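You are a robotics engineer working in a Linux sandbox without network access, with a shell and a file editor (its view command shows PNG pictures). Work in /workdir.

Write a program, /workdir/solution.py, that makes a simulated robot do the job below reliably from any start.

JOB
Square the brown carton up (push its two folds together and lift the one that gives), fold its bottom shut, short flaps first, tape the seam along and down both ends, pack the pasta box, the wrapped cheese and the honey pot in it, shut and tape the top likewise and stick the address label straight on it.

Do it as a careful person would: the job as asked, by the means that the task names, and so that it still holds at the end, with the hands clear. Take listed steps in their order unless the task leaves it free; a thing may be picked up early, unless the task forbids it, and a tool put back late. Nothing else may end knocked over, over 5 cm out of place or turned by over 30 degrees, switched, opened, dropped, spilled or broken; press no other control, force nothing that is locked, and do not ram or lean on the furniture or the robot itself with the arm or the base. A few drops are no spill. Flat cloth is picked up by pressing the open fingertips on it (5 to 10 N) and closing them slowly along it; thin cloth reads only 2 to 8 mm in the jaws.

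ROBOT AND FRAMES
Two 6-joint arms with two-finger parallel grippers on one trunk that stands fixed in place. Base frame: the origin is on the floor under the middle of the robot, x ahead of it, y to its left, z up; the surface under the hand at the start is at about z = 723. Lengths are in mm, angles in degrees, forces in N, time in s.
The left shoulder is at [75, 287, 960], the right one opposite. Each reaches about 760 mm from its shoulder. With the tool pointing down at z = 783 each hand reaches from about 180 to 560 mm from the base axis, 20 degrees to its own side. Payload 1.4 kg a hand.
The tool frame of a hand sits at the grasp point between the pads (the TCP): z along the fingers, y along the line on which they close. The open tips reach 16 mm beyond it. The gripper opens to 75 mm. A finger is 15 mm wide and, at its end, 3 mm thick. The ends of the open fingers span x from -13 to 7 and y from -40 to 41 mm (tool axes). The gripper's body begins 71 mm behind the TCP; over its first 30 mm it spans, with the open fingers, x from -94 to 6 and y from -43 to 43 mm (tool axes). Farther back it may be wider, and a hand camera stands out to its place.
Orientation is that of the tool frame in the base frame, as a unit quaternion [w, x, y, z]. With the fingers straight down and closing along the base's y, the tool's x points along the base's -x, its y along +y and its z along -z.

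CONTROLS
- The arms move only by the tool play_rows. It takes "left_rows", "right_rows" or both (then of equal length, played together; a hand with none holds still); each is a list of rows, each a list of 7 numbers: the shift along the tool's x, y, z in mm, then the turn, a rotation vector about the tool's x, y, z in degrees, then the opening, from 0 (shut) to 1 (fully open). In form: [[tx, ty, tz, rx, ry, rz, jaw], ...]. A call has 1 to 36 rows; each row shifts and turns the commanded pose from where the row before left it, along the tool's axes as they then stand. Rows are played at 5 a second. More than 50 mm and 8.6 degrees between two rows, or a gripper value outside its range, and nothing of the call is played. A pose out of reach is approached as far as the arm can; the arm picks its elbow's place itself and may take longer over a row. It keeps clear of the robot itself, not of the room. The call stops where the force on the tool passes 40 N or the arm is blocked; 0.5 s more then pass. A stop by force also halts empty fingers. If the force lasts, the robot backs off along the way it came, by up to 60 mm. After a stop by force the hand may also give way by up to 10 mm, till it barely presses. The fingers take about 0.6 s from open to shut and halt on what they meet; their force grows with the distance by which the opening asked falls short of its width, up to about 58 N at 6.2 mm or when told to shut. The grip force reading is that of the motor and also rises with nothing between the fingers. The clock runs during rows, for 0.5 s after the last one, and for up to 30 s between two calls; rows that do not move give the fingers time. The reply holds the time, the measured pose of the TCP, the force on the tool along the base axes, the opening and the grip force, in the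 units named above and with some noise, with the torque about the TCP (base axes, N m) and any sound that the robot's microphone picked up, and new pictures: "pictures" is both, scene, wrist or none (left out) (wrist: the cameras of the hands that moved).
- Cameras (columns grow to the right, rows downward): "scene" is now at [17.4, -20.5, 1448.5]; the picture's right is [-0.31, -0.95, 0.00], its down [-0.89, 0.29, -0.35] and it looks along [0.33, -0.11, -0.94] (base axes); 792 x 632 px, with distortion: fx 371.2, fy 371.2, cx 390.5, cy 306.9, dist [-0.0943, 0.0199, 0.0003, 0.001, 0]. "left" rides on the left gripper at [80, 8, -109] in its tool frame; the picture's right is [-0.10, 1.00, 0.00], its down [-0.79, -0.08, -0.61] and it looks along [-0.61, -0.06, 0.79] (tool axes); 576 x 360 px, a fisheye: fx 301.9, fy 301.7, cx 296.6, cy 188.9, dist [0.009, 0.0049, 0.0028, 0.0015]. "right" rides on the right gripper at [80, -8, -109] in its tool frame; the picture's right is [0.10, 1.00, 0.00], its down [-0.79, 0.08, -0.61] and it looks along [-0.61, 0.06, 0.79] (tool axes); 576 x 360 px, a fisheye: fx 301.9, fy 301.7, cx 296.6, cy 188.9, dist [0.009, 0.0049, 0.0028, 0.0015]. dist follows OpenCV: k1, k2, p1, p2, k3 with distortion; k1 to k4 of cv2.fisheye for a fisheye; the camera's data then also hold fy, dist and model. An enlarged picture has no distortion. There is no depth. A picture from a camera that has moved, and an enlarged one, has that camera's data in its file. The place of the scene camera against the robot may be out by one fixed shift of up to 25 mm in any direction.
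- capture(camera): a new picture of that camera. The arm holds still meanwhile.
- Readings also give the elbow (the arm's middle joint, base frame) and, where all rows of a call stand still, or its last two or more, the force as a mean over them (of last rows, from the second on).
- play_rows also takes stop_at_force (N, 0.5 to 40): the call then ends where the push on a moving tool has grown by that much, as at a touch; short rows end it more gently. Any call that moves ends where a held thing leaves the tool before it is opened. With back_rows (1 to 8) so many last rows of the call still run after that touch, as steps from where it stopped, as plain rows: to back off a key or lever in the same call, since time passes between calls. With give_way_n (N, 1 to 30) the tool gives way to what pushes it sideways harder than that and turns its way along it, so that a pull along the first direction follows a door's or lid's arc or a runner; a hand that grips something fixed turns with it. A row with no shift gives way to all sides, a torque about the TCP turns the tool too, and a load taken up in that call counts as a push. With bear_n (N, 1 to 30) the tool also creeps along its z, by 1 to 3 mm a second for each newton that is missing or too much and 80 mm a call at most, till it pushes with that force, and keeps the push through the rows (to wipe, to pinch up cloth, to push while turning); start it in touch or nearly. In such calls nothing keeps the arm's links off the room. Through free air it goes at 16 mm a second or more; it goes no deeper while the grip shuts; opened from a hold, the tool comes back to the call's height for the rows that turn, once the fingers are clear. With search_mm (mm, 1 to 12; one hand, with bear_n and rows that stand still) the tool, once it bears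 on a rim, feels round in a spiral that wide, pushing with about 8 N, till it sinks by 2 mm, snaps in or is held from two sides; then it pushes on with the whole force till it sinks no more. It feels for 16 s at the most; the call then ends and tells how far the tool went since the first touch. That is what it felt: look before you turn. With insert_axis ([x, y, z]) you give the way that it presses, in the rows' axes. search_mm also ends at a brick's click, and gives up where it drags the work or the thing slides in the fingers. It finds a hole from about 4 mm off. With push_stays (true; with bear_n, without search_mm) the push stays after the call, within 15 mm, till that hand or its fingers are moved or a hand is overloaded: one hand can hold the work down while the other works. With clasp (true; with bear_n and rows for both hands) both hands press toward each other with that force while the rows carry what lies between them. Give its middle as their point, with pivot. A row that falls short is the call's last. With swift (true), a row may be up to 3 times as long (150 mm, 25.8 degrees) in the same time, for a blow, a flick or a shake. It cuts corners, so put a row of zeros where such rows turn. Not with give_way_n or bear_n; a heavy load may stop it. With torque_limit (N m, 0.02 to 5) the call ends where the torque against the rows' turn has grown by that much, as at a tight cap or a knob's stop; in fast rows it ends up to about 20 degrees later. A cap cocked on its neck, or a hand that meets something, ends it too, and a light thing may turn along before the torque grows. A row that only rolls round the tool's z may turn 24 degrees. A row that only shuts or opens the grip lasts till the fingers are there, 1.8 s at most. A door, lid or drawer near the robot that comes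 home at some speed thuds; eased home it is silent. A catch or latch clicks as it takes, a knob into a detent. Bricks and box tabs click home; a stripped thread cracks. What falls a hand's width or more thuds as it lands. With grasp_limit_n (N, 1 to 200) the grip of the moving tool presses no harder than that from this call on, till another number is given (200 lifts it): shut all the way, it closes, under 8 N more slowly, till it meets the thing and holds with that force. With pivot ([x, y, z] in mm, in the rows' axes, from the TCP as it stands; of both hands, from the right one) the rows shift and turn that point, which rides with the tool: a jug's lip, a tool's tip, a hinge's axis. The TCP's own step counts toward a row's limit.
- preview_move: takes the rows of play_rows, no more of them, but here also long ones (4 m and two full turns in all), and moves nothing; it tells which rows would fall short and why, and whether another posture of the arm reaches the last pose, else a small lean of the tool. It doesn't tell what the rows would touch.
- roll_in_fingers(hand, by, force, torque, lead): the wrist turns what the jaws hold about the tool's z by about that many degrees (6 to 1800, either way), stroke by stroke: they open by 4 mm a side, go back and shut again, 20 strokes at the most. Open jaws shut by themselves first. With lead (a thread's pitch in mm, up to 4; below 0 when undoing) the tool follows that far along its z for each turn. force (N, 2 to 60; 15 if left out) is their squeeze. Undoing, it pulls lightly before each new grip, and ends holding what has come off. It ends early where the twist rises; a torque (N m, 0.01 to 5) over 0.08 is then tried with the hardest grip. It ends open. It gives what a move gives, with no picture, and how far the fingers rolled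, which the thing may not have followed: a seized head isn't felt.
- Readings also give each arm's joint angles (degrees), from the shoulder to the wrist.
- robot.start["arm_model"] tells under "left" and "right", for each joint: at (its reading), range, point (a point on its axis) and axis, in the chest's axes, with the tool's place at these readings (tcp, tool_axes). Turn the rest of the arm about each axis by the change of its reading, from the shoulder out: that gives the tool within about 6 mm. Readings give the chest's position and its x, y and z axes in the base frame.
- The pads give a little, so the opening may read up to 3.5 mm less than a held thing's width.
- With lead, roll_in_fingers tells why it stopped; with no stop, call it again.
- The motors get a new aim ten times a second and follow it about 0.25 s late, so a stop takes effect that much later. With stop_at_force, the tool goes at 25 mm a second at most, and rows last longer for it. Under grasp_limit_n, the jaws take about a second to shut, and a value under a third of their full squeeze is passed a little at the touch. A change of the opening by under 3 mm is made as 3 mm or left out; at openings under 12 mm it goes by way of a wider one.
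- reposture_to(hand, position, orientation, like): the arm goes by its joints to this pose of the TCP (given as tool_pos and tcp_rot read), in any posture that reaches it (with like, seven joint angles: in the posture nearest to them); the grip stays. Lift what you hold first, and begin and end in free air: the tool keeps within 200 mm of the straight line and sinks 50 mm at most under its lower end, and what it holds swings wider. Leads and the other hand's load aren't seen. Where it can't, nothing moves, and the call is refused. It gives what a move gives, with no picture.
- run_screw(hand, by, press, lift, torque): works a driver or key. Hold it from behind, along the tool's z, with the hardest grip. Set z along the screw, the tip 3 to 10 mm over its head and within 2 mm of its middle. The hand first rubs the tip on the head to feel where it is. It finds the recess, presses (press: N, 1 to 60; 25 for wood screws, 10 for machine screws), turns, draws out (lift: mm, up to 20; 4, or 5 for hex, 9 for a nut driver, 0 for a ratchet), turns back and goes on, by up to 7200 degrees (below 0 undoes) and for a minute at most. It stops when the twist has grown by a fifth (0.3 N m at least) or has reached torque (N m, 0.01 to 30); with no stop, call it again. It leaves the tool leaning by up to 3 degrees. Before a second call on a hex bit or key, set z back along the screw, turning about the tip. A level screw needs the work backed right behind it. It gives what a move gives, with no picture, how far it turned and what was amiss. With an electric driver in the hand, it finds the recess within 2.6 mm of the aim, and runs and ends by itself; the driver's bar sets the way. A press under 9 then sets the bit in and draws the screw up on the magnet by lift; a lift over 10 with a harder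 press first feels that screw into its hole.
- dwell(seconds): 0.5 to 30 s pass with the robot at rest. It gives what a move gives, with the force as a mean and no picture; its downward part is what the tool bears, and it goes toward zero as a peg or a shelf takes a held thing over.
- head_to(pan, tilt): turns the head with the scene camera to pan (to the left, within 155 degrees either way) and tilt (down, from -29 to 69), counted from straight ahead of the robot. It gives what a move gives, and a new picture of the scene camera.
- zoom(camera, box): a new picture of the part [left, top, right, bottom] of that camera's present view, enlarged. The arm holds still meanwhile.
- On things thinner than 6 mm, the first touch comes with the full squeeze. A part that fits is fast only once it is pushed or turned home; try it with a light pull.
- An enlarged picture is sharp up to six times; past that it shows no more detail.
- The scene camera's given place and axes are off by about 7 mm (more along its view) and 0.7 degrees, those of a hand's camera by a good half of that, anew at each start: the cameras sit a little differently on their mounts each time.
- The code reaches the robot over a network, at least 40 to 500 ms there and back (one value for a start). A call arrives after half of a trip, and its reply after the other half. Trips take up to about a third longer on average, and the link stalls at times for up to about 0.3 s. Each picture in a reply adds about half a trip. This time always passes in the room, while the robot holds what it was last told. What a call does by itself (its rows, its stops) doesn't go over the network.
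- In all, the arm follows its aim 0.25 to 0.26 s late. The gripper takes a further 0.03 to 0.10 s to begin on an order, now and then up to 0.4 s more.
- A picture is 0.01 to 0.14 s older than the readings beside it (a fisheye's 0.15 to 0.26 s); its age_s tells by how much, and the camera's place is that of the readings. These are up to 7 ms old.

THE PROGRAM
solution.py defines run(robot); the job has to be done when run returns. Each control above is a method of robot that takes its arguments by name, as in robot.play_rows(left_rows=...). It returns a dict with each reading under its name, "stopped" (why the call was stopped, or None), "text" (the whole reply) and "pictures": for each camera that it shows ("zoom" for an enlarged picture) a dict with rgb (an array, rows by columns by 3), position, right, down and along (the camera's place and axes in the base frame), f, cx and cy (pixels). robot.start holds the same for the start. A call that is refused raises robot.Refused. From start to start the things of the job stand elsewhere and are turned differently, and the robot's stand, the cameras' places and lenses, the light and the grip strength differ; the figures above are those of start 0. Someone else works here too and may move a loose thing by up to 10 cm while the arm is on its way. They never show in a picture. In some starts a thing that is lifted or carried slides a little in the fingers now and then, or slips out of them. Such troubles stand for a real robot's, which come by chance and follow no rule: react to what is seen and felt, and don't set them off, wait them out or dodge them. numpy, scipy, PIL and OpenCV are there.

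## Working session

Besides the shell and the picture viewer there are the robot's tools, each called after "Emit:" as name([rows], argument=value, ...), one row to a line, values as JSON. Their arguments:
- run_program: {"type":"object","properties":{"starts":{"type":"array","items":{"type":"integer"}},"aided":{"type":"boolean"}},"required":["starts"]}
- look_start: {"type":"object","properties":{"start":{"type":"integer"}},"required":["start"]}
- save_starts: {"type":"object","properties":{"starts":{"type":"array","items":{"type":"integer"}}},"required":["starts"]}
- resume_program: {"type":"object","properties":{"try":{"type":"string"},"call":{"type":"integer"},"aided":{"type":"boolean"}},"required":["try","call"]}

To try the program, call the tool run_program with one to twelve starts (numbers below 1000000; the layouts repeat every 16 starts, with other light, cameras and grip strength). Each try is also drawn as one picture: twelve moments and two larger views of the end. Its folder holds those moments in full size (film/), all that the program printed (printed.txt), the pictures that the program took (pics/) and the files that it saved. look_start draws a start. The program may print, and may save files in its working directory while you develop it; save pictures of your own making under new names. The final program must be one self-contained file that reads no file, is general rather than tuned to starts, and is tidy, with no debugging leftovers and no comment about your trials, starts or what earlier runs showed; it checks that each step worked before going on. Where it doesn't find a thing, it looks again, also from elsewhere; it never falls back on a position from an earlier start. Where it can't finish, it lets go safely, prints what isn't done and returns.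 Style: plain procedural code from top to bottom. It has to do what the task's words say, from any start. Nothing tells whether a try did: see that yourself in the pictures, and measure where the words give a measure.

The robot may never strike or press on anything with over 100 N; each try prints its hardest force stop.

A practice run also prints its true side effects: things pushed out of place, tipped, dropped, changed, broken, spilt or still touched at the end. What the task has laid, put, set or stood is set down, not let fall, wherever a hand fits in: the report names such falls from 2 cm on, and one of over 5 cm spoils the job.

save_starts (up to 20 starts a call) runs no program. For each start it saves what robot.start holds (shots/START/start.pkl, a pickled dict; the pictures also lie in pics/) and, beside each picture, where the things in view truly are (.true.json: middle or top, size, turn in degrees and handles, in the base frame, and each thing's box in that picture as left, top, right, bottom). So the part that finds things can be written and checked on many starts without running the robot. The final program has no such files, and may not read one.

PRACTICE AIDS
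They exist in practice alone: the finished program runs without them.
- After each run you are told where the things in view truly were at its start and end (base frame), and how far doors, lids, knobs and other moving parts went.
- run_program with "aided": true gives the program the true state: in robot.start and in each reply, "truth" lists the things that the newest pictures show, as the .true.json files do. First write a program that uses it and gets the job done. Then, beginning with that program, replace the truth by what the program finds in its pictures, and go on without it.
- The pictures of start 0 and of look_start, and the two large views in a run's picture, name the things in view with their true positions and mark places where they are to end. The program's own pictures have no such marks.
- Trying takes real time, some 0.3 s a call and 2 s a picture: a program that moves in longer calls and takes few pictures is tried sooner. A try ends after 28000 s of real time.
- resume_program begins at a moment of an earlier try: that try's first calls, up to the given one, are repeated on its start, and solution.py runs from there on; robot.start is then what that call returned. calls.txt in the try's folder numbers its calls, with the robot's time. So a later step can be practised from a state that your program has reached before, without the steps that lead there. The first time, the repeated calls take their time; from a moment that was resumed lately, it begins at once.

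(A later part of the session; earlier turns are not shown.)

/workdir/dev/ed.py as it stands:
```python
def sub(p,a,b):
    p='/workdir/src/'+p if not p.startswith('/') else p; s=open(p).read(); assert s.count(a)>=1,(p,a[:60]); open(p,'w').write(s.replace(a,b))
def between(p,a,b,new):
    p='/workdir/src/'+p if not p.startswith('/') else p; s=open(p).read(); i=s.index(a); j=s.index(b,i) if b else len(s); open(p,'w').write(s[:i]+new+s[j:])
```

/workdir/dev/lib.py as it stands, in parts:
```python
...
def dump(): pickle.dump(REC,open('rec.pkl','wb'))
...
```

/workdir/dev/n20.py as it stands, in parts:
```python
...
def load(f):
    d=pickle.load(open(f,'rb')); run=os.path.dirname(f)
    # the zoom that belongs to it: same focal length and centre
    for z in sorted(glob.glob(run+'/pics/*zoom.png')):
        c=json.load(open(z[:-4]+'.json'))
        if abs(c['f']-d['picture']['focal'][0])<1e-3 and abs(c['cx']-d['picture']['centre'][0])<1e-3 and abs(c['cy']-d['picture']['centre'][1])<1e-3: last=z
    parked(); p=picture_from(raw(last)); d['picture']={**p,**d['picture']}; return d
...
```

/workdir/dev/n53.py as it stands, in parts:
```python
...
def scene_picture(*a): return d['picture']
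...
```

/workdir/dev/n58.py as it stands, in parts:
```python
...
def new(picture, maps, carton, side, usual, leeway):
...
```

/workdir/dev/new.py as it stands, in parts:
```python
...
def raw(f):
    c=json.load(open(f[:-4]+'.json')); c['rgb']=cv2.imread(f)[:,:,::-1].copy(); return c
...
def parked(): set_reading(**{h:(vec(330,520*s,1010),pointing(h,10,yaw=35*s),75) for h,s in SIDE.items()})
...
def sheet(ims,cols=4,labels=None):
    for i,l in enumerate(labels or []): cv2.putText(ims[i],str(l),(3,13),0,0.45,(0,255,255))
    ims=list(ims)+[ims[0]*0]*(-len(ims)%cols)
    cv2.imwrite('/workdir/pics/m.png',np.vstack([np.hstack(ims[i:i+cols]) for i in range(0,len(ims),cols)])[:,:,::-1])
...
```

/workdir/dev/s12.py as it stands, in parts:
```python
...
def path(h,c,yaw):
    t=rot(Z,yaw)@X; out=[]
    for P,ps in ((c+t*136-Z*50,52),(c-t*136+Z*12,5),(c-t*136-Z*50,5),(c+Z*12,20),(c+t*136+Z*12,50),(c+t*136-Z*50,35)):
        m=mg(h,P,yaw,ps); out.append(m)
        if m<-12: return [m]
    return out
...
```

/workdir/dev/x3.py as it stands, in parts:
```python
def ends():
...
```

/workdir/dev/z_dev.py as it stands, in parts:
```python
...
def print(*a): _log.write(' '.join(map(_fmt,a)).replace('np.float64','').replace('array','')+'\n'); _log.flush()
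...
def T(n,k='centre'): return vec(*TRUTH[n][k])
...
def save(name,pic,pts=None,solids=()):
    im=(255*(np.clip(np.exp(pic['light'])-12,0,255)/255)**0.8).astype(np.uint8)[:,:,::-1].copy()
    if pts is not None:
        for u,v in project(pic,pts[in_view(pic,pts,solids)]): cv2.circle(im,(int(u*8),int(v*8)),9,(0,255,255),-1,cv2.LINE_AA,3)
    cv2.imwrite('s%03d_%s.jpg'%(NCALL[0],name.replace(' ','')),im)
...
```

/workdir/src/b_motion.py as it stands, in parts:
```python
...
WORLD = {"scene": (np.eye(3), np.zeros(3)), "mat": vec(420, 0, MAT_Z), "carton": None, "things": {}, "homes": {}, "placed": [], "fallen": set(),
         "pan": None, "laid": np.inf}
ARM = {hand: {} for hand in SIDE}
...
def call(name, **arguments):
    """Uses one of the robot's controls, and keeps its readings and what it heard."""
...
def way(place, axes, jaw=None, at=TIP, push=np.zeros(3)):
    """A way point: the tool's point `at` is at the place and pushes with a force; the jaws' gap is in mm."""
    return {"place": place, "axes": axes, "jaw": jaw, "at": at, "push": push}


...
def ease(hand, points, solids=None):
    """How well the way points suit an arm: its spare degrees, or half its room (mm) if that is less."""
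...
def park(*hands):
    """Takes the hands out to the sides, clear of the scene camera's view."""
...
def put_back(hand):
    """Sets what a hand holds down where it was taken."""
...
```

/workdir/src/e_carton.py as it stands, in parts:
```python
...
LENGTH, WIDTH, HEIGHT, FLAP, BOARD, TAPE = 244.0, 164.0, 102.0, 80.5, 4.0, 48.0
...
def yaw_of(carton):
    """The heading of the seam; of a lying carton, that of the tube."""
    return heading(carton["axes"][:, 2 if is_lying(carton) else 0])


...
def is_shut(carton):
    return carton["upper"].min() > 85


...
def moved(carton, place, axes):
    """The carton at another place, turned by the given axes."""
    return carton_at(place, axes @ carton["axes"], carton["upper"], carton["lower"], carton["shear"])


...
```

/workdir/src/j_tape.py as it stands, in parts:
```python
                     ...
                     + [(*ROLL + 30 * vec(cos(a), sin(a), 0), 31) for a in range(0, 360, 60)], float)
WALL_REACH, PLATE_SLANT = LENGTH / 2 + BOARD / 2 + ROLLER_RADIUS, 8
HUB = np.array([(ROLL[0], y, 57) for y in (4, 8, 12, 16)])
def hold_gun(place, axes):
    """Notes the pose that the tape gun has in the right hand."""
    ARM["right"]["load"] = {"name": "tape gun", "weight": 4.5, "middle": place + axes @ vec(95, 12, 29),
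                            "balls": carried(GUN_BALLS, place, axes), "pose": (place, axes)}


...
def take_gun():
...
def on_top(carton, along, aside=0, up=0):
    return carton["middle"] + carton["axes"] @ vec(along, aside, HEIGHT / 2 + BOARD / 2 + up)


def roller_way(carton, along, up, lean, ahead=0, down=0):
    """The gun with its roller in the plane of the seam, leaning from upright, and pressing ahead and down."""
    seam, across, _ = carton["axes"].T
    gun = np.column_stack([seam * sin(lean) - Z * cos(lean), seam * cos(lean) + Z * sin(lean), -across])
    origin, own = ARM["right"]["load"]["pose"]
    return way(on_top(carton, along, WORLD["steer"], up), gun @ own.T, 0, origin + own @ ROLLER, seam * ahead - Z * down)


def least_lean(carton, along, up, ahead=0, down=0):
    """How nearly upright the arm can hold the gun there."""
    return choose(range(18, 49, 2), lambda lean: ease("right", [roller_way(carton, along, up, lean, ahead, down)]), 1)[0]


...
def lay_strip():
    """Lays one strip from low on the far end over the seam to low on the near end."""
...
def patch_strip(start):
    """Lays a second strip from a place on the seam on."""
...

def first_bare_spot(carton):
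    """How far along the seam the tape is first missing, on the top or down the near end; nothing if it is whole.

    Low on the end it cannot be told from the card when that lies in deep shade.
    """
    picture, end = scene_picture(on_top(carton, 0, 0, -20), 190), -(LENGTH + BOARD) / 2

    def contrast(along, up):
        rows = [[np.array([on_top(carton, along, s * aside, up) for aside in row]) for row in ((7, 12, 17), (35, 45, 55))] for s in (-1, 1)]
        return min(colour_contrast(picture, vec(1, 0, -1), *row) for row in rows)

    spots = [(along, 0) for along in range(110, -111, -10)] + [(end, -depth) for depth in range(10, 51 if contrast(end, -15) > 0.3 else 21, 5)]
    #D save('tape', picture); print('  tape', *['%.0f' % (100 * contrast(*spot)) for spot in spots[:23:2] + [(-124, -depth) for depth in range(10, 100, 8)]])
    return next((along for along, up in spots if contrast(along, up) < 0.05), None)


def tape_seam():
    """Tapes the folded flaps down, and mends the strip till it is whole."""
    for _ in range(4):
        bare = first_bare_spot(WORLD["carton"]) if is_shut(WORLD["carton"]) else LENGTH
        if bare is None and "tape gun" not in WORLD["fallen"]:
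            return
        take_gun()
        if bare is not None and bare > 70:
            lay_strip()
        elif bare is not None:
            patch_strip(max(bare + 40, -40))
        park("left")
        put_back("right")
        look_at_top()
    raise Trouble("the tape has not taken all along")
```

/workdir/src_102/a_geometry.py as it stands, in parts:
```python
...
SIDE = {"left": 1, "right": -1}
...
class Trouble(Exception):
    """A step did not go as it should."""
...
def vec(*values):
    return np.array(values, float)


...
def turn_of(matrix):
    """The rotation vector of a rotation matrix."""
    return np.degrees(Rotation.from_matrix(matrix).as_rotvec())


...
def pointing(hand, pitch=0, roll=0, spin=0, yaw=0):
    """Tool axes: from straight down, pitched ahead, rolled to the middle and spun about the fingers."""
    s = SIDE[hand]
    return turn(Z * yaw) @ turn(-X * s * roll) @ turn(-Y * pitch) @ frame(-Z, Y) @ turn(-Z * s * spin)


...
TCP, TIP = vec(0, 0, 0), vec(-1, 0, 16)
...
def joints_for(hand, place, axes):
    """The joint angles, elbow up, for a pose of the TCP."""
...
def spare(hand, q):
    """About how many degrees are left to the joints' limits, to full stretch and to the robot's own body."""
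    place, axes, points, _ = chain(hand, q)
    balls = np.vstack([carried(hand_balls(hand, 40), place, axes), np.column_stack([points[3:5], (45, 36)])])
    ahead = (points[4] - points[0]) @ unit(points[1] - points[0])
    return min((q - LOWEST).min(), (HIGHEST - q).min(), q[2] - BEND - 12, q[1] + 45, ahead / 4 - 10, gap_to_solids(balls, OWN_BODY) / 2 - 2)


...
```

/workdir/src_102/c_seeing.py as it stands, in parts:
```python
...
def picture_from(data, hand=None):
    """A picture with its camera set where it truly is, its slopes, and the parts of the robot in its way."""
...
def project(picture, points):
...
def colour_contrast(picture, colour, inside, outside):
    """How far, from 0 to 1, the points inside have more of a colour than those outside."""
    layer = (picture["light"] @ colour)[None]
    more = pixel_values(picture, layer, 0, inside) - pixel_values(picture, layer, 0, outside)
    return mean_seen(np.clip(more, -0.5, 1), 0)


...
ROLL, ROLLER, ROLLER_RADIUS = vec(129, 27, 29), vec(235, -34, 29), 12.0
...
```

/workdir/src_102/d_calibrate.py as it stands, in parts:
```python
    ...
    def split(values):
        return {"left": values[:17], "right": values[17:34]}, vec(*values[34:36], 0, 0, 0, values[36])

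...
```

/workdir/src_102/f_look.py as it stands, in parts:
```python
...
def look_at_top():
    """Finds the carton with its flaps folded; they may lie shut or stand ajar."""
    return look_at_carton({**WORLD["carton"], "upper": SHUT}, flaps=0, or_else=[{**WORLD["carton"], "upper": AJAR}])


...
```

View /workdir/pics/m.png

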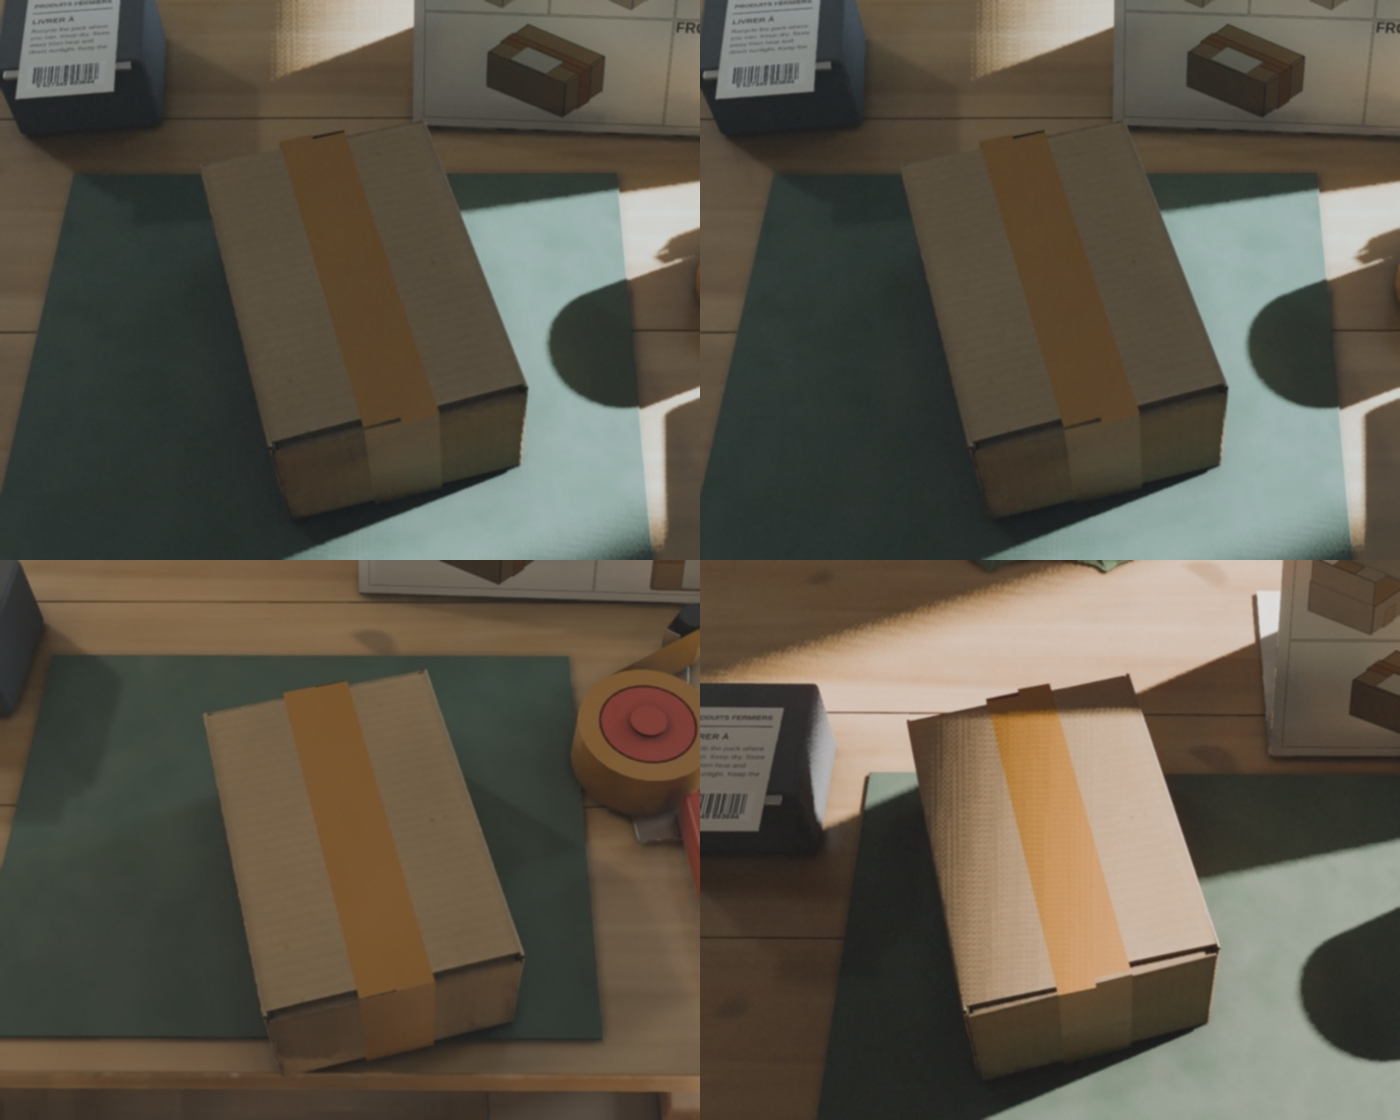

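```bash
cd /workdir && cat dev/n20.py | head -30; ls dev/n5*.py; sed -n 1,40p dev/n53.py 2>/dev/null | cut -c1-200
```

```text
exec(open('/workdir/dev/new.py').read())
def load(f):
    d=pickle.load(open(f,'rb')); run=os.path.dirname(f)
    # the zoom that belongs to it: same focal length and centre
    for z in sorted(glob.glob(run+'/pics/*zoom.png')):
        c=json.load(open(z[:-4]+'.json'))
        if abs(c['f']-d['picture']['focal'][0])<1e-3 and abs(c['cx']-d['picture']['centre'][0])<1e-3 and abs(c['cy']-d['picture']['centre'][1])<1e-3: last=z
    parked(); p=picture_from(raw(last)); d['picture']={**p,**d['picture']}; return d
def tc(d):
    TR=d['truth']; P=[vec(*TR[f'{k} {e} flap']['pivot']) for k in('front','back') for e in('bottom','top')]
    return np.mean(P,0),wrapped(heading(vec(*TR['front bottom flap']['axis'])),180)
def met(pic,e,size=700):
    pts,tan,sol=e; seen=in_view(pic,pts,sol); px,nm=normals_in(pic,pts[seen],tan[seen]); o,cl=edge_peaks(pic,px,nm,4,3); w=(cl*np.exp(-.5*(o/1.3)**2)).max(1)
    lo,hi=px.min(0)-20,px.max(0)+20; c=(lo+hi)/2; s=size/(hi-lo).max()
    im=cv2.warpAffine(rgb_of(pic),np.array([[s,0,size/2-s*c[0]],[0,s,size/2-s*c[1]]]),(size,size),flags=cv2.INTER_CUBIC)
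    for (u,v),x in zip((px-c)*s+size/2,w): cv2.circle(im,(int(u*8),int(v*8)),14,(int(255*(1-x)),int(255*x),0),-1,cv2.LINE_AA,3)
    return im
if __name__=='__main__':
    ims=[]
    for f in sys.argv[1:]:
        d=load('/workdir/runs/'+f); c=d['found']; print(f,c['middle'],yaw_of(c),c['share'],tc(d))
        ims.append(met(d['picture'],carton_edges(c,bent_creases(c))))
    sheet(ims,2)
dev/n5.py
dev/n50.py
dev/n51.py
dev/n52.py
dev/n53.py
dev/n54.py
dev/n55.py
dev/n56.py
dev/n57.py
dev/n58.py
exec(open('/workdir/dev/n20.py').read().split("if __name__")[0])
def park(*a): pass
def scene_picture(*a): return d['picture']
for f,how in (('103_start33/d127',0),('103_start33/d107',1),('103_start18/d093',1),('103_start18/d147',1),('103_start31/d181',1),('103_start28/d114',0),('103_start16/d112',0)):
    d=load(f'/workdir/runs/{f}_carton.pkl'); M=pickle.load(open('/workdir/runs/%s/mark_survey.pkl'%f.split('/')[0],'rb')); WORLD.update({k:v for k,v in M['WORLD'].items() if k!='view'})
    WORLD['carton']=g=d['guess']; t0=time.time(); hold=hold_at(base_of(g),yaw_of(g))
    look_again() if how else look_at_carton(g, shear=8, flaps=3, or_else=[lying_tube(hold, now) for now in (50, 62, 74)])
    c=WORLD['carton']; print(f,c['middle'],'%.1f %.1f %.2f'%(yaw_of(c),c['shear']+90,c['share']),tc(d)[0],d['truth']['left wall']['now'],'%.0fs'%(time.time()-t0))
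    if how:
        A=turn(Z*yaw_of(c)); fl=locate(d['picture'],'flat carton',base_of(c)-80*A[:,1],12,yaw_of(c)+np.arange(-6,7,3),4,MAT_Z); print('    flat',fl['place'],fl['yaw'],'%.2f'%fl['share'])
```

```bash
cd /workdir && cat > dev/n60.py <<'E'
exec(open('/workdir/dev/new.py').read())
parked(); out=[]
for f in sorted(glob.glob('/workdir/runs/10[0-7]_start*/s*_tape.jpg')):
    run=os.path.dirname(f); n=int(os.path.basename(f)[1:].split('_')[0])
    if '107_start51' in f and n>800: continue
    p=run+'/d%03d_carton.pkl'%(n-1)
    if not os.path.exists(p): continue
    d=pickle.load(open(p,'rb')); Z_={int(os.path.basename(z).split('_')[0]):z for z in glob.glob(run+'/pics/*zoom.png')}
    m=[k for k,z in Z_.items() if k+1 in Z_ and abs(k-n)<120 and (lambda c:abs(c['f']-d['picture']['focal'][0])<1e-3 and abs(c['cx']-d['picture']['centre'][0])<1e-3 and abs(c['cy']-d['picture']['centre'][1])<1e-3)(json.load(open(z[:-4]+'.json')))]
    m=[k for k in m if json.load(open(Z_[k+1][:-4]+'.json'))['f']>1.2*d['picture']['focal'][0]]
    if not m: continue
    k=min(m,key=lambda k:abs(k-n-41)); r0=raw(Z_[k]); p0=picture_from(r0); R=d['picture']['axes']@p0['axes'].T
    pic=picture_from(raw(Z_[k+1])); pic['eye']=d['picture']['eye']; pic['axes']=R@pic['axes']; c=d['found']; end=-(LENGTH+BOARD)/2
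    A,U=np.meshgrid(np.arange(-75,76),np.arange(0,100)); P=c['middle']+np.stack([A*0+end,-A,HEIGHT/2+BOARD/2-U],-1)@c['axes'].T
    uv=project(pic,P).astype(np.float32); out.append((f[14:],cv2.remap(pic['light'],uv,None,cv2.INTER_LINEAR),c['lower'][0]))
pickle.dump(out,open('/tmp/ends.pkl','wb')); print(len(out))
ims=[cv2.resize((255*(np.clip(np.exp(l)-12,0,255)/np.percentile(np.exp(l)-12,98)/1.1).clip(0,1)**0.8).astype(np.uint8),(140,93)) for _,l,_ in out]
sheet(ims,10,[n.split('/')[0][1:].replace('_start',' ')+' %d'%i for i,(n,_,_) in enumerate(out)])
E
python3 dev/n60.py
```

```text
100
```

View /workdir/pics/m.png

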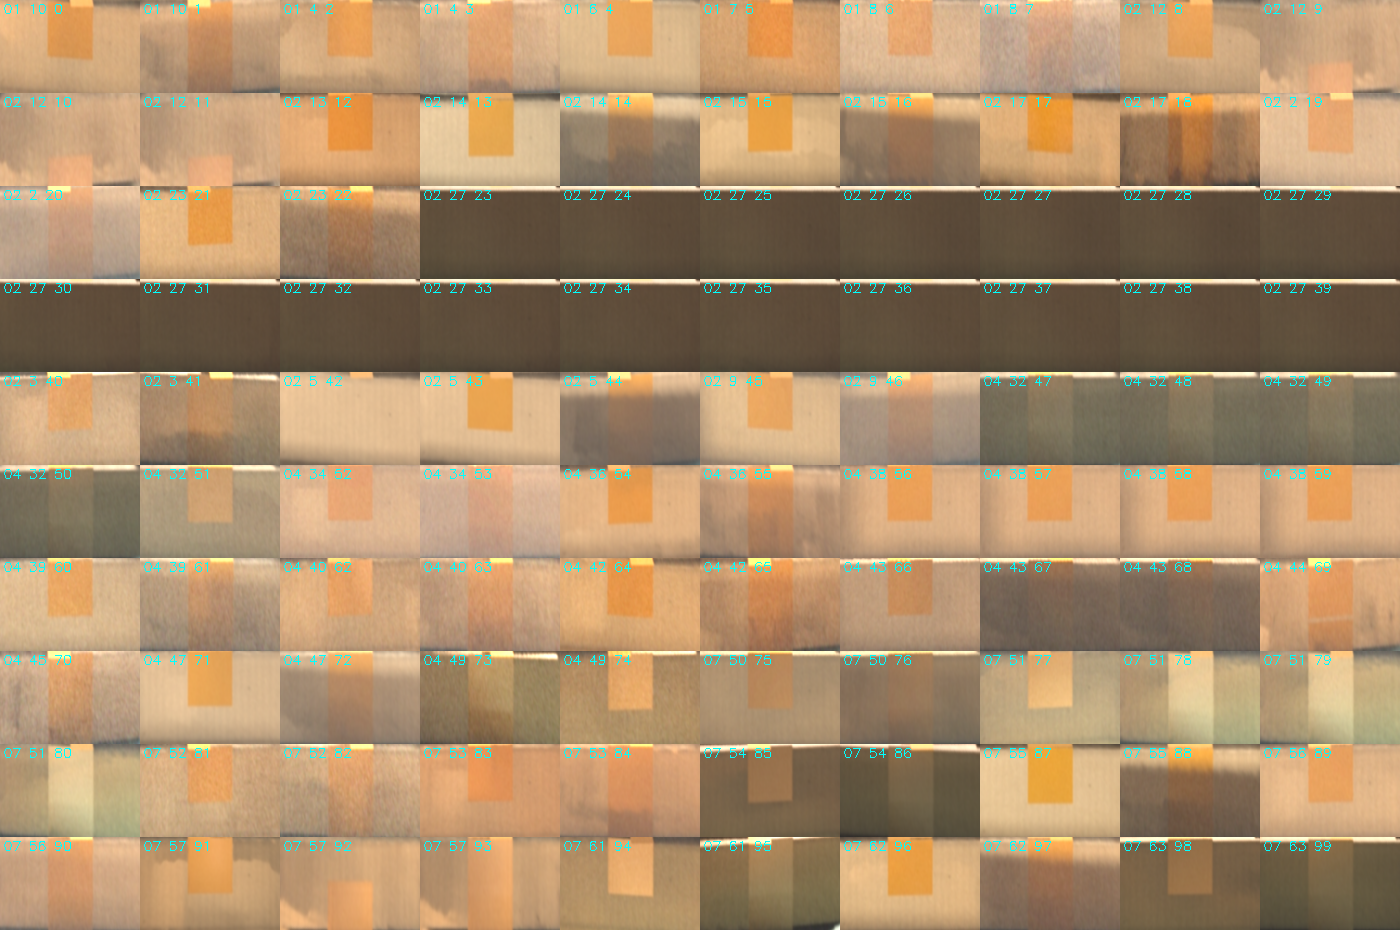

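```bash
cd /workdir && cat > dev/n61.py <<'E'
import pickle,numpy as np
D=pickle.load(open('/tmp/ends.pkl','rb'))
bare={9,10,11,42,92}|set(range(23,40))
def con(l,col,d):
    L=l@np.array(col,float)
    return min(np.mean([L[d,75+s*a]-L[d,75+s*b] for a,b in zip((7,12,17),(35,45,55))]) for s in(-1,1))
def con2(l,col,d):
    L=l@np.array(col,float)
    return min(np.mean([L[d,75+s*a]-L[d,75+s*b] for a,b in zip((7,12,17),(33,37,41))]) for s in(-1,1))
for name,f in (('RB',lambda l,d:con(l,(1,0,-1),d)),('max',lambda l,d:max(con(l,(1,0,-1),d),con(l,(1,0,0),d))),('max2',lambda l,d:max(con2(l,(1,0,-1),d),con2(l,(1,0,0),d))),('2R-B',lambda l,d:con2(l,(1.5,0,-1),d))):
  for ds in (range(10,21,5),range(10,41,5)):
    v=np.array([min(f(l,d) for d in ds) for _,l,_ in D]); m=np.array([np.mean([f(l,d) for d in ds]) for _,l,_ in D])
    g=[i for i in range(len(D)) if i not in bare]
    print(name,ds[-1],'min: taped',[(i,round(100*v[i])) for i in sorted(g,key=lambda i:v[i])[:6]],'bare',[round(100*v[i]) for i in (9,10,23,42,92)])
    print('      mean: taped',[(i,round(100*m[i])) for i in sorted(g,key=lambda i:m[i])[:6]],'bare',[round(100*m[i]) for i in (9,10,23,42,92)])
E
python3 dev/n61.py
```

```text
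RB 20 min: taped [(80, 0), (79, 1), (78, 1), (95, 8), (73, 8), (50, 9)] bare [-1, -1, 0, -2, -1]
      mean: taped [(80, 4), (78, 5), (79, 6), (95, 9), (47, 10), (50, 10)] bare [0, 0, 1, -1, -1]
RB 40 min: taped [(78, -2), (79, -2), (80, -2), (95, 2), (47, 3), (49, 5)] bare [-1, -1, -1, -2, -1]
      mean: taped [(80, 1), (79, 2), (78, 2), (95, 6), (47, 8), (48, 8)] bare [0, 0, 0, -1, 0]
max 20 min: taped [(7, 9), (47, 10), (49, 10), (48, 10), (50, 12), (68, 13)] bare [-1, -1, 0, -2, 0]
      mean: taped [(47, 11), (48, 11), (49, 12), (7, 12), (50, 13), (53, 14)] bare [0, 0, 1, -1, 1]
max 40 min: taped [(67, 6), (68, 7), (7, 9), (50, 10), (47, 10), (61, 10)] bare [-1, -1, 0, -2, 0]
      mean: taped [(67, 11), (68, 11), (48, 11), (7, 12), (47, 12), (49, 12)] bare [1, 0, 0, -1, 1]
max2 20 min: taped [(47, 9), (49, 10), (7, 11), (48, 11), (50, 12), (53, 13)] bare [0, 0, 0, -1, 1]
      mean: taped [(47, 10), (48, 11), (49, 12), (50, 13), (7, 14), (53, 14)] bare [1, 1, 1, -1, 1]
max2 40 min: taped [(67, 6), (68, 6), (47, 9), (48, 10), (50, 10), (61, 10)] bare [0, 0, 0, -1, 1]
      mean: taped [(48, 11), (47, 11), (67, 11), (68, 11), (50, 12), (49, 12)] bare [2, 1, 0, 0, 1]
2R-B 20 min: taped [(80, 8), (78, 9), (7, 10), (79, 10), (47, 13), (53, 13)] bare [-1, 0, 0, -3, 0]
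      mean: taped [(7, 13), (53, 14), (47, 15), (48, 15), (80, 16), (49, 17)] bare [0, 0, 1, -2, 0]
2R-B 40 min: taped [(80, 5), (78, 5), (79, 6), (67, 7), (68, 8), (7, 10)] bare [-1, 0, -1, -3, 0]
      mean: taped [(80, 11), (78, 11), (79, 11), (7, 13), (47, 13), (53, 13)] bare [2, 1, 0, -1, 0]
```

```bash
cd /workdir && python3 - <<'E'
exec(open('dev/ed.py').read())
between('j_tape.py','def first_bare_spot(carton):',None,
'''def first_bare_spot(carton):
    """How far along the seam the tape is first missing, on the top or down the near end; nothing if it is whole.

    The tape is redder than the card or, where it mirrors the mat, lighter.
    """
    picture = scene_picture(on_top(carton, 0, 0, -20), 190)

    def contrast(along, up):
        rows = [[np.array([on_top(carton, along, s * aside, up) for aside in row]) for row in ((7, 12, 17), (35, 45, 55))] for s in (-1, 1)]
        return max(min(colour_contrast(picture, vec(*colour), *row) for row in rows) for colour in ((1, 0, -1), (1, 0, 0)))

    spots = [(along, 0) for along in range(110, -111, -10)] + [(NEAR_END, -depth) for depth in range(10, 36, 5)]
    #D save('tape', picture); print('  tape', *['%.0f' % (100 * contrast(*spot)) for spot in spots[:23:2] + [(-124, -depth) for depth in range(10, 100, 8)]])
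    return next((along for along, up in spots if contrast(along, up) < 0.04), None)


def tape_seam():
    """Tapes the folded flaps down, and mends the strip till it is whole."""
    mended = None
    for _ in range(4):
        bare = first_bare_spot(WORLD["carton"]) if is_shut(WORLD["carton"]) else LENGTH
        if bare == mended == NEAR_END:
            return print("The tape was laid down the near end twice, but cannot be seen there.")
        if bare is None and "tape gun" not in WORLD["fallen"]:
            return
        take_gun()
        if bare is not None and bare > 70:
            lay_strip()
        elif bare is not None:
            patch_strip(max(bare + 40, -40))
        park("left")
        put_back("right")
        look_at_top()
        mended = bare
    raise Trouble("the tape has not taken all along")
''')
sub('j_tape.py','WALL_REACH, PLATE_SLANT = LENGTH / 2 + BOARD / 2 + ROLLER_RADIUS, 8','NEAR_END, WALL_REACH, PLATE_SLANT = -(LENGTH + BOARD) / 2, (LENGTH + BOARD) / 2 + ROLLER_RADIUS, 8')
E
cat > dev/n62.py <<'E'
exec(open('/workdir/dev/new.py').read())
for run in ('107_start48/mark_fold_bottom','104_start32/mark_fold_bottom','104_start32/mark_fold_top','107_start50/mark_fold_top'):
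  S=pickle.load(open('runs/%s.pkl'%run,'rb'))
  for h in SIDE: ARM[h].update(S['ARM'][h])
  WORLD.update(S['WORLD']); WORLD['steer']=0; gun=WORLD['things']['tape gun']; c=WORLD['carton']; print(run,gun['place'],c['middle'],yaw_of(c))
  for x,p in ((40,30),(40,26),(44,24),(40,22),(44,20),(40,15)):
    ARM['right']['load']=None
    w=way(gun["place"] + gun["axes"] @ vec(x, 0, 26), pointing("right", p, yaw=gun["yaw"]), 55, TCP); e0=ease('right',[w])
    hold_gun(w['axes'].T@(gun['place']-w['place']),w['axes'].T@gun['axes']); e1=ease('right',[w])
    c2=moved(c,c['middle']+c['axes'][:,0]*(515-c['middle'][0])/c['axes'][0,0],np.eye(3))
    print('  ',x,p,'%.0f %.0f'%(e0,e1),'lean',least_lean(c,WALL_REACH,-30,-11),least_lean(c,WALL_REACH,12),least_lean(c,30,12,0,8),least_lean(c2,0,12,0,8),'ease',*['%.0f'%ease('right',[roller_way(c2,*a)]) for a in ((-25,12,44,0,8),(-60,12,52,0,8),(-105,12,55,0,8),(-WALL_REACH,-20,57,12),(-WALL_REACH,-56,57,12),(-WALL_REACH,-58,38,10),(-WALL_REACH-16,-50,42))])
E
python3 dev/n62.py
```

```text
107_start48/mark_fold_bottom [ 270.3 -437.5  720. ] [396.6 -33.3 854.5] 8.600559172979157
   40 30 -6 -1 lean 18 18 18 18 ease 14 13 12 16 8 19 12
   40 26 -3 1 lean 18 18 18 18 ease 13 13 11 18 10 19 11
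   44 24 0 4 lean 18 18 18 18 ease 13 12 11 18 12 19 11
   40 22 -0 3 lean 18 18 18 18 ease 12 12 11 18 13 19 11
   44 20 3 6 lean 18 18 18 18 ease 12 12 11 19 14 18 10
   40 15 5 8 lean 18 18 18 18 ease 10 9 8 19 15 16 7
104_start32/mark_fold_bottom [ 270.7 -439.3  720. ] [395.4 -34.9 854.5] 8.082749252614574
   40 30 -4 0 lean 18 18 18 18 ease 13 13 11 16 9 19 11
   40 26 -2 2 lean 18 18 18 18 ease 13 12 11 18 10 19 11
   44 24 2 5 lean 18 18 18 18 ease 13 12 11 18 13 18 10
   40 22 1 4 lean 18 18 18 18 ease 12 11 10 18 13 18 10
   44 20 5 8 lean 18 18 18 18 ease 11 11 10 19 14 17 9
   40 15 7 9 lean 28 18 18 18 ease 9 9 8 19 15 15 7
104_start32/mark_fold_top [ 270.6 -439.3  720. ] [406.9 -21.  776. ] 9.686490212889376
   40 30 -4 0 lean 18 18 18 18 ease 13 13 11 5 4 19 11
   40 26 -2 2 lean 18 18 18 18 ease 13 12 11 10 1 19 11
   44 24 2 5 lean 18 18 18 18 ease 12 12 11 11 0 18 10
   40 22 1 4 lean 18 18 18 18 ease 12 11 10 11 -1 18 10
   44 20 5 8 lean 18 18 18 18 ease 11 11 10 13 -2 17 9
   40 15 7 9 lean 26 18 18 18 ease 9 9 8 10 -5 15 7
107_start50/mark_fold_top [ 426.8 -307.8  720. ] [423.6  32.8 776. ] 13.92237237559297
   40 30 54 54 lean 18 18 18 18 ease 14 14 13 13 1 20 13
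   40 26 59 59 lean 18 18 18 18 ease 14 13 13 14 -1 19 12
   44 24 62 62 lean 18 18 18 18 ease 13 13 12 12 -2 19 12
   40 22 63 64 lean 18 18 18 18 ease 12 12 12 11 -3 18 11
   44 20 67 68 lean 18 18 18 18 ease 12 12 11 9 -4 17 10
   40 15 68 69 lean 26 18 18 18 ease 9 9 9 5 -7 14 7
```

```bash
cd /workdir && cat dev/x7.py; cat dev/mk.py
```

```text
def raw(rows):
    r=call('play_rows',right_rows=[list(map(float,x)) for x in rows]); return r
def show(tag): print(tag,read_pose('right')[0]-ARM['right']['sent'][0],read_joints('right')-joints_for('right',*ARM['right']['sent']),LINK['reading']['clock'],read_gap('right'))
def probe():
    h='right'; WORLD['mat']=vec(410,-15,723); park(); z=[0]*6+[0.5]
    def wiggle():
        raw([[0,0,-15,0,0,0,.5]]*2+[[0,0,15,0,0,0,.5]]*2+[z]*6)
    wiggle(); show('in step'); wiggle(); show('in step')
    for k in range(3):
        raw([[3,2,4,1,1,1,.5]]*2+[z]*4); show('shifted')
        p,R=ARM[h]['sent']; x,y,zz,w=Rotation.from_matrix(R).as_quat()
        r=call('reposture_to',hand=h,position=list(map(float,p)),orientation=[float(v) for v in (w,x,y,zz)],like=LINK['reading']['right_joint angles']); show('reposture')
        print([l for l in r['text'].split('\n') if not l.startswith(('clock','left_','right_','chest','head','truth'))])
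        wiggle(); show(' wiggled')
        for d in (0,1):
            q=joints_for(h,p,R); need=118-q[5]; s=-1
            for over in (-0.4,0.4,1.0,2.0):
                r=call('preview_move',right_rows=[[0,0,0,0,0,float((need+over)*(1 if d else -1)),.5]]); 
                print('   preview',d,over,r['text'][:110].replace('\n',' | ')) if k==0 or d else 0
#!/usr/bin/env python3
"mk.py [final] [last=step] [from=try:mark] [plan=a,b] [with=file]: builds solution.py"
import sys,glob,pickle,base64,re
o=dict(a.split('=') if '=' in a else (a,1) for a in sys.argv[1:])
src=''.join(open(f).read().rstrip('\n')+'\n\n\n' for f in sorted(glob.glob('/workdir/src/[a-y]_*.py'))).rstrip('\n')+'\n'
if 'final' in o: out=re.sub(r'(?m)^ *#D .*\n','',src)
else:
    out=src.replace('#D ','')+open('/workdir/dev/z_dev.py').read()
    for w in filter(None,o.get('with','').split(',')): out+=open('/workdir/dev/%s.py'%w).read()
    st='None'
    if 'from' in o:
        st=''
        for one in o['from'].split(','):
            t,m=one.split(':'); f=glob.glob(f'/workdir/runs/{t}/mark_{m}.pkl')[0]; raw=open(f,'rb').read(); print(f.split('/')[3],'call',pickle.loads(raw)['n'])
            st+=f'pickle.loads(__import__("base64").b64decode({base64.b64encode(raw)!r})),'
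    out+=f"\nSTATES={st}\nLAST={o.get('last')!r}\nPLAN={o['plan'].split(',') if 'plan' in o else None!r}\nKEEP_HEAD={'head' in o}\n"
compile(out,'solution.py','exec'); open('/workdir/solution.py','w').write(out)
```

```bash
cd /workdir && cat > dev/x8.py <<'E'
def probe():
    h='right'; WORLD['mat']=vec(360,-115,723); park(); p0,R0=ARM[h]['sent']
    def ok(P,R):
        rows=[]; p,A=p0,R0
        for Q in (P+vec(40,0,150),P+vec(0,0,100),P):
            rows.append([*map(float,A.T@(Q-p)),*map(float,turn_of(A.T@R)),0.7]); p,A=Q,R
        t=call('preview_move',right_rows=rows)['text']; return 'short' not in t,t
    for y in (-437,-480,-340,-200):
      for z in (746,780,820):
        for pitch,yaw in ((10,0),(20,0),(30,0),(40,0),(30,15)):
            if y!=-437 and (pitch,yaw)!=(30,0): continue
            R=pointing(h,pitch,yaw=yaw); lo,hi,last=220,380,''
            for _ in range(7):
                m=(lo+hi)/2; g,t=ok(vec(m,y,z),R)
                if g: hi=m
                else: lo=m; last=t
            P=vec(hi,y,z); q=joints_for(h,P,R); print(y,z,pitch,yaw,'xmin',round(hi),'spare',spare(h,q),'cam',P+R@vec(85,-8,-122),re.findall(r'row \d: ([^;]*);',last)[:1])
E
python3 dev/mk.py plan=probe with=x8
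```

```text
(no output)
```

Emit:
run_program(starts=[48], aided=true)

```text
start 48: the program ran to its end; ended at 46 s after 174 calls; force stops 0; side effects: none; picture: runs/108_start48/film.png
truly, at the start (base frame, mm): brown carton middle [355.0, -35.0, 725.0], turned -90.0 degrees; pasta box middle [340.0, 210.0, 750.0], turned -87.0 degrees; brown carton inside top [310.0, -35.0, 806.0], turned -90.0 degrees; wrapped cheese middle [230.0, 200.0, 740.0], turned -147.0 degrees; honey pot middle [317.0, -559.0, 751.0], turned -86.0 degrees; address label middle [480.0, 200.0, 795.0], turned -90.0 degrees; brown carton left bottom flap middle [268.0, 5.0, 731.0], turned to 0.0 degrees (shut 90.0, open 0.0); brown carton left wall middle [355.0, 5.0, 731.0], turned to 2.0 degrees (shut 90.0, open 0.0); brown carton front bottom flap middle [264.0, -35.0, 725.0], turned to 0.0 degrees (shut 90.0, open 0.0); brown carton back bottom flap middle [264.0, -195.0, 734.0], turned to 0.0 degrees (shut 90.0, open 0.0); label feeder middle [506.0, 200.0, 757.0], turned -90.0 degrees; brown carton back wall middle [355.0, -195.0, 734.0], turned to 178.0 degrees (shut 90.0, open 0.0); brown carton left top flap middle [442.0, 5.0, 731.0], turned to 0.0 degrees (shut 90.0, open 0.0); brown carton front top flap middle [446.0, -35.0, 725.0], turned to 0.0 degrees (shut 90.0, open 0.0); brown carton back top flap middle [446.0, -195.0, 734.0], turned to 0.0 degrees (shut 90.0, open 0.0); red tape gun middle [358.0, -420.0, 749.0], turned 0.0 degrees
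truly, at the end (base frame, mm): brown carton middle [355.0, -35.0, 725.0], turned -90.0 degrees; pasta box middle [340.0, 210.0, 750.0], turned -87.0 degrees; brown carton inside top [310.0, -35.0, 806.0], turned -90.0 degrees; wrapped cheese middle [230.0, 200.0, 740.0], turned -147.0 degrees; honey pot middle [317.0, -559.0, 751.0], turned -86.0 degrees; address label middle [480.0, 200.0, 795.0], turned -90.0 degrees; red tape gun middle [358.0, -420.0, 749.0], turned 0.0 degrees; carton leaflet middle [649.0, -425.0, 853.0], turned -90.0 degrees; brown carton right wall middle [355.0, -235.0, 728.0], turned to 2.0 degrees (shut 90.0, open 0.0); brown carton right bottom flap middle [267.0, -235.0, 728.0], turned to -0.0 degrees (shut 90.0, open 0.0); brown carton right top flap middle [442.0, -235.0, 728.0], turned to -0.0 degrees (shut 90.0, open 0.0); brown carton back wall middle [355.0, -195.0, 734.0], turned to 178.0 degrees (shut 90.0, open 0.0); brown carton back bottom flap middle [264.0, -195.0, 734.0], turned to 0.0 degrees (shut 90.0, open 0.0); label feeder middle [506.0, 200.0, 757.0], turned -90.0 degrees
truly, parts that move: brown carton left bottom flap turns from 90 (shut) to 0 (open) degrees: 0 at the start, 0 to 0 on the way, 0 at the end; brown carton left wall turns from 90 (shut) to 0 (open) degrees: 2 at the start, 2 to 2 on the way, 2 at the end; brown carton front bottom flap turns from 90 (shut) to 0 (open) degrees: 0 at the start, 0 to 0 on the way, 0 at the end; brown carton back bottom flap turns from 90 (shut) to 0 (open) degrees: 0 at the start, 0 to 0 on the way, 0 at the end; brown carton back wall turns from 90 (shut) to 0 (open) degrees: 178 at the start, 178 to 178 on the way, 178 at the end; brown carton left top flap turns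 from 90 (shut) to 0 (open) degrees: 0 at the start, 0 to 0 on the way, 0 at the end; brown carton front top flap turns from 90 (shut) to 0 (open) degrees: 0 at the start, 0 to 0 on the way, 0 at the end; brown carton back top flap turns from 90 (shut) to 0 (open) degrees: 0 at the start, 0 to 0 on the way, 0 at the end
```

```bash
cd /workdir && cat runs/108*/log.txt | cut -c1-200; python3 - <<'E'
import pickle
import numpy as np
np.set_printoptions(precision=1,suppress=True,linewidth=200)
for r in ('107_start48','104_start32','102_start0'): print(pickle.load(open(f'runs/{r}/mark_survey.pkl','rb'))['ARM']['right']['errors'])
E
```

```text
-437 746 10 0 xmin 266 spare -12.3 cam [ 161.4 -445.   851.4] ["the arm would meet the robot's body"]
-437 746 20 0 xmin 290 spare -8.8 cam [ 168.4 -445.   831.6] ["the arm would meet the robot's body"]
-437 746 30 0 xmin 306 spare -7.2 cam [ 171.6 -445.   809.2] ["the arm would meet the robot's body"]
-437 746 40 0 xmin 316 spare -6.6 cam [ 172.7 -445.   784.8] ["the arm would meet the robot's body"]
-437 746 30 15 xmin 221 spare -0.4 cam [  93.3 -479.6  809.2] []
-437 780 10 0 xmin 221 spare -1.3 cam [ 116.4 -445.   885.4] []
-437 780 20 0 xmin 221 spare -11.2 cam [  99.6 -445.   865.6] []
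-437 780 30 0 xmin 306 spare -7.2 cam [ 171.6 -445.   843.2] ["the arm would meet the robot's body"]
-437 780 40 0 xmin 316 spare -6.6 cam [ 172.7 -445.   818.8] ["the arm would meet the robot's body"]
-437 780 30 15 xmin 221 spare -0.4 cam [  93.3 -479.6  843.2] []
-437 820 10 0 xmin 221 spare 18.7 cam [ 116.4 -445.   925.4] []
-437 820 20 0 xmin 221 spare 8.8 cam [  99.6 -445.   905.6] []
-437 820 30 0 xmin 221 spare -2.4 cam [  86.6 -445.   883.2] []
-437 820 40 0 xmin 290 spare -13.0 cam [ 146.5 -445.   858.8] ["the arm would meet the robot's body"]
-437 820 30 15 xmin 221 spare 6.7 cam [  93.3 -479.6  883.2] []
-480 746 30 0 xmin 221 spare 3.2 cam [  86.6 -488.   809.2] []
-480 780 30 0 xmin 221 spare 3.2 cam [  86.6 -488.   843.2] []
-480 820 30 0 xmin 221 spare 10.2 cam [  86.6 -488.   883.2] []
-340 746 30 0 xmin 316 spare -2.2 cam [ 181.6 -348.   809.2] ["the arm would meet the robot's body"]
-340 780 30 0 xmin 316 spare -2.2 cam [ 181.6 -348.   843.2] ["the arm would meet the robot's body"]
-340 820 30 0 xmin 261 spare -10.7 cam [ 126.6 -348.   883.2] ["the arm would meet the robot's body"]
-200 746 30 0 xmin 314 spare -3.4 cam [ 179.1 -208.   809.2] ["the arm would meet the robot's body"]
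-200 780 30 0 xmin 314 spare -3.4 cam [ 179.1 -208.   843.2] ["the arm would meet the robot's body"]
-200 820 30 0 xmin 244 spare -2.4 cam [ 109.1 -208.   883.2] ["the arm would meet the robot's body"]
MARK probe 173 t 43 22:49
END
[-0.  -0.9  0.  -1.6  0.7 -1.9 -5.6  3.1 -6.8 -0.  -0.5  1.4 -3.8 -5.5  0.1 -0.3  0.1]
[-0.3 -1.   0.7 -2.2  0.7 -2.1 -5.6  2.7 -6.   0.1 -0.7  7.1  0.4 -3.8 -0.4  0.2 -0.1]
[-0.  -0.2  0.1 -1.9  0.8 -1.4 -7.8  1.7 -5.1 -0.1 -0.8 -4.8  1.3 -2.2 -0.  -0.1 -0.1]
```

```bash
cd /workdir && for d in runs/10[247]_start*; do echo -n "$(grep -h '  pushed \[' $d/log.txt | head -2 | sed 's/  pushed//; s/\.//g; s/  */ /g' | tr '\n' '/') "; done | fold -w 230; echo; grep -h "hold top" runs/107_start*/log.txt | sed 's/.*\] \[/[/; s/\.//g' | tr '\n' ' '; echo; grep -h "  hold #" runs/107_start*/log.txt | sed 's/|.*//; s/.*\] \[/[/; s/\].*/]/; s/\.//g' | tr '\n' ' '
```

```text
  [8 2 7] [-10 7 -1]/  [6 1 4] [-8 1 0]/  [ 9 -1 7] [-11 6 2]/ [-5 -1 0] [-16 4 2]/  [ 7 -1 4] [-10 5 1]/ [-1 -3 -1] [-14 5 0]/  [ 9 -0 6] [-11 8 0]/ [-2 -1 0] [-15 7 3]/  [4 0 2] [-13 6 0]/ [-3 -1 -2] [-15 6 1]/  [ 5 -1 3] [-12 6
 0]/ [-1 -1 -2] [-8 -6 4]/  [4 3 3] [-13 5 2]/  [6 2 6] [-10 5 0]/ [ 0 -1 -0] [-12 5 1]/  [5 1 4] [-13 6 2]/ [ 3 -1 -1] [-10 5 1]/  [8 2 4] [-12 6 0]/ [-5 4 0] [-18 4 7]/  [ 8 -2 4] [-10 7 -0]/ [-7 -5 1] [-15 1 6]/  [10 -0 7] [-10
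 7 2]/ [-4 3 -0] [-16 4 6]/  [9 0 7] [-12 7 1]/ [ 2 -2 0] [-12 6 1]/  [8 3 6] [-10 5 -0]/  [7 0 5] [-9 3 3]/ [-3 -1 0] [-17 4 6]/  [7 1 3] [-10 7 0]/ [-1 -4 -1] [-13 5 2]/  [9 1 4] [-4 -4 1]/ [-2 -2 0] [-15 5 1]/  [5 8 4] [-12 6 1
]/ [-4 0 -1] [-14 4 3]/  [10 1 6] [-10 7 0]/ [-8 -0 1] [-14 2 7]/  [ 6 -2 8] [-12 5 -0]/ [-3 -3 -0] [-14 6 -0]/  [8 1 6] [-11 5 0]/ [ 0 -1 -1] [-11 5 1]/  [ 8 -2 5] [-12 7 1]/ [-6 -3 -1] [-17 4 3]/   [8 1 5] [-5 -2 1]/ [-3 0 -2] [
-15 4 4]/  [7 3 4] [-12 6 0]/ [-4 1 -2] [-10 -2 1]/  [10 3 5] [-10 7 0]/ [ 2 -3 -0] [-12 8 1]/  [7 3 5] [-12 7 2]/ [-0 2 -0] [-14 5 3]/  [7 2 3] [-9 4 2]/ [ 2 -2 0] [-10 6 -1]/  [10 -0 5] [-10 5 1]/ [-2 1 -1] [-15 4 1]/  [6 3 2] [
-10 5 1]/ [ 0 -2 -2] [-13 2 1]/  [9 0 5] [-10 7 0]/  [ 7 -0 3] [-6 -6 3]/ [-3 -1 -0] [-15 2 6]/  [ 7 -1 6] [-12 6 -0]/ [ 1 -3 1] [ -5 -10 1]/  [ 7 -2 4] [-11 5 -1]/ [-1 -5 0] [-14 3 2]/ 
[-1  1 21] [-3  4 24] [-2  2 22] [-5  4 24] [-4  5 25] [-4  5 26] [-3  4 25] [-3  5 25] [-4  5 26] [-4  5 26] [-3  5 25] [-6  6 25] [-4  4 26] [-7  7 24] [-3  4 25] [-6  6 24] [-4  6 25] [-4  5 25] [-6  6 24] [-4  5 25] [-7  6 24] [-4  4 25] [-4  5 25] [-1  1 20] [-3  6 24] [-5  3 20] [-5  5 25] [-1  2 21] [-2  3 22] [-2  1 22] [-6  5 25] [-2  1 20] [-5  6 24] [-2  1 18] [-2  5 25] [-1  1 21] [-6  6 24] [-2  1 21] [-5  5 25] [-4  2 20] [-1  3 22] 
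[-3  3 21] [-1  0 20] [-2  2 22] [-2  1 24] [-2  1 20] [ 1 -2 21] [-1  2 22] [-1  2 19] [-0  0 20] [-0  2 17] [-2  2 22] [-1  1 18] [-1  1 21] [-1 -1 20] [ 0  0 21] [-1  0 21] [-3  2 23] [-0  0 21] [-1  1 22] [-0 -1 18] [-2  3 20] [-2  3 19] 
```

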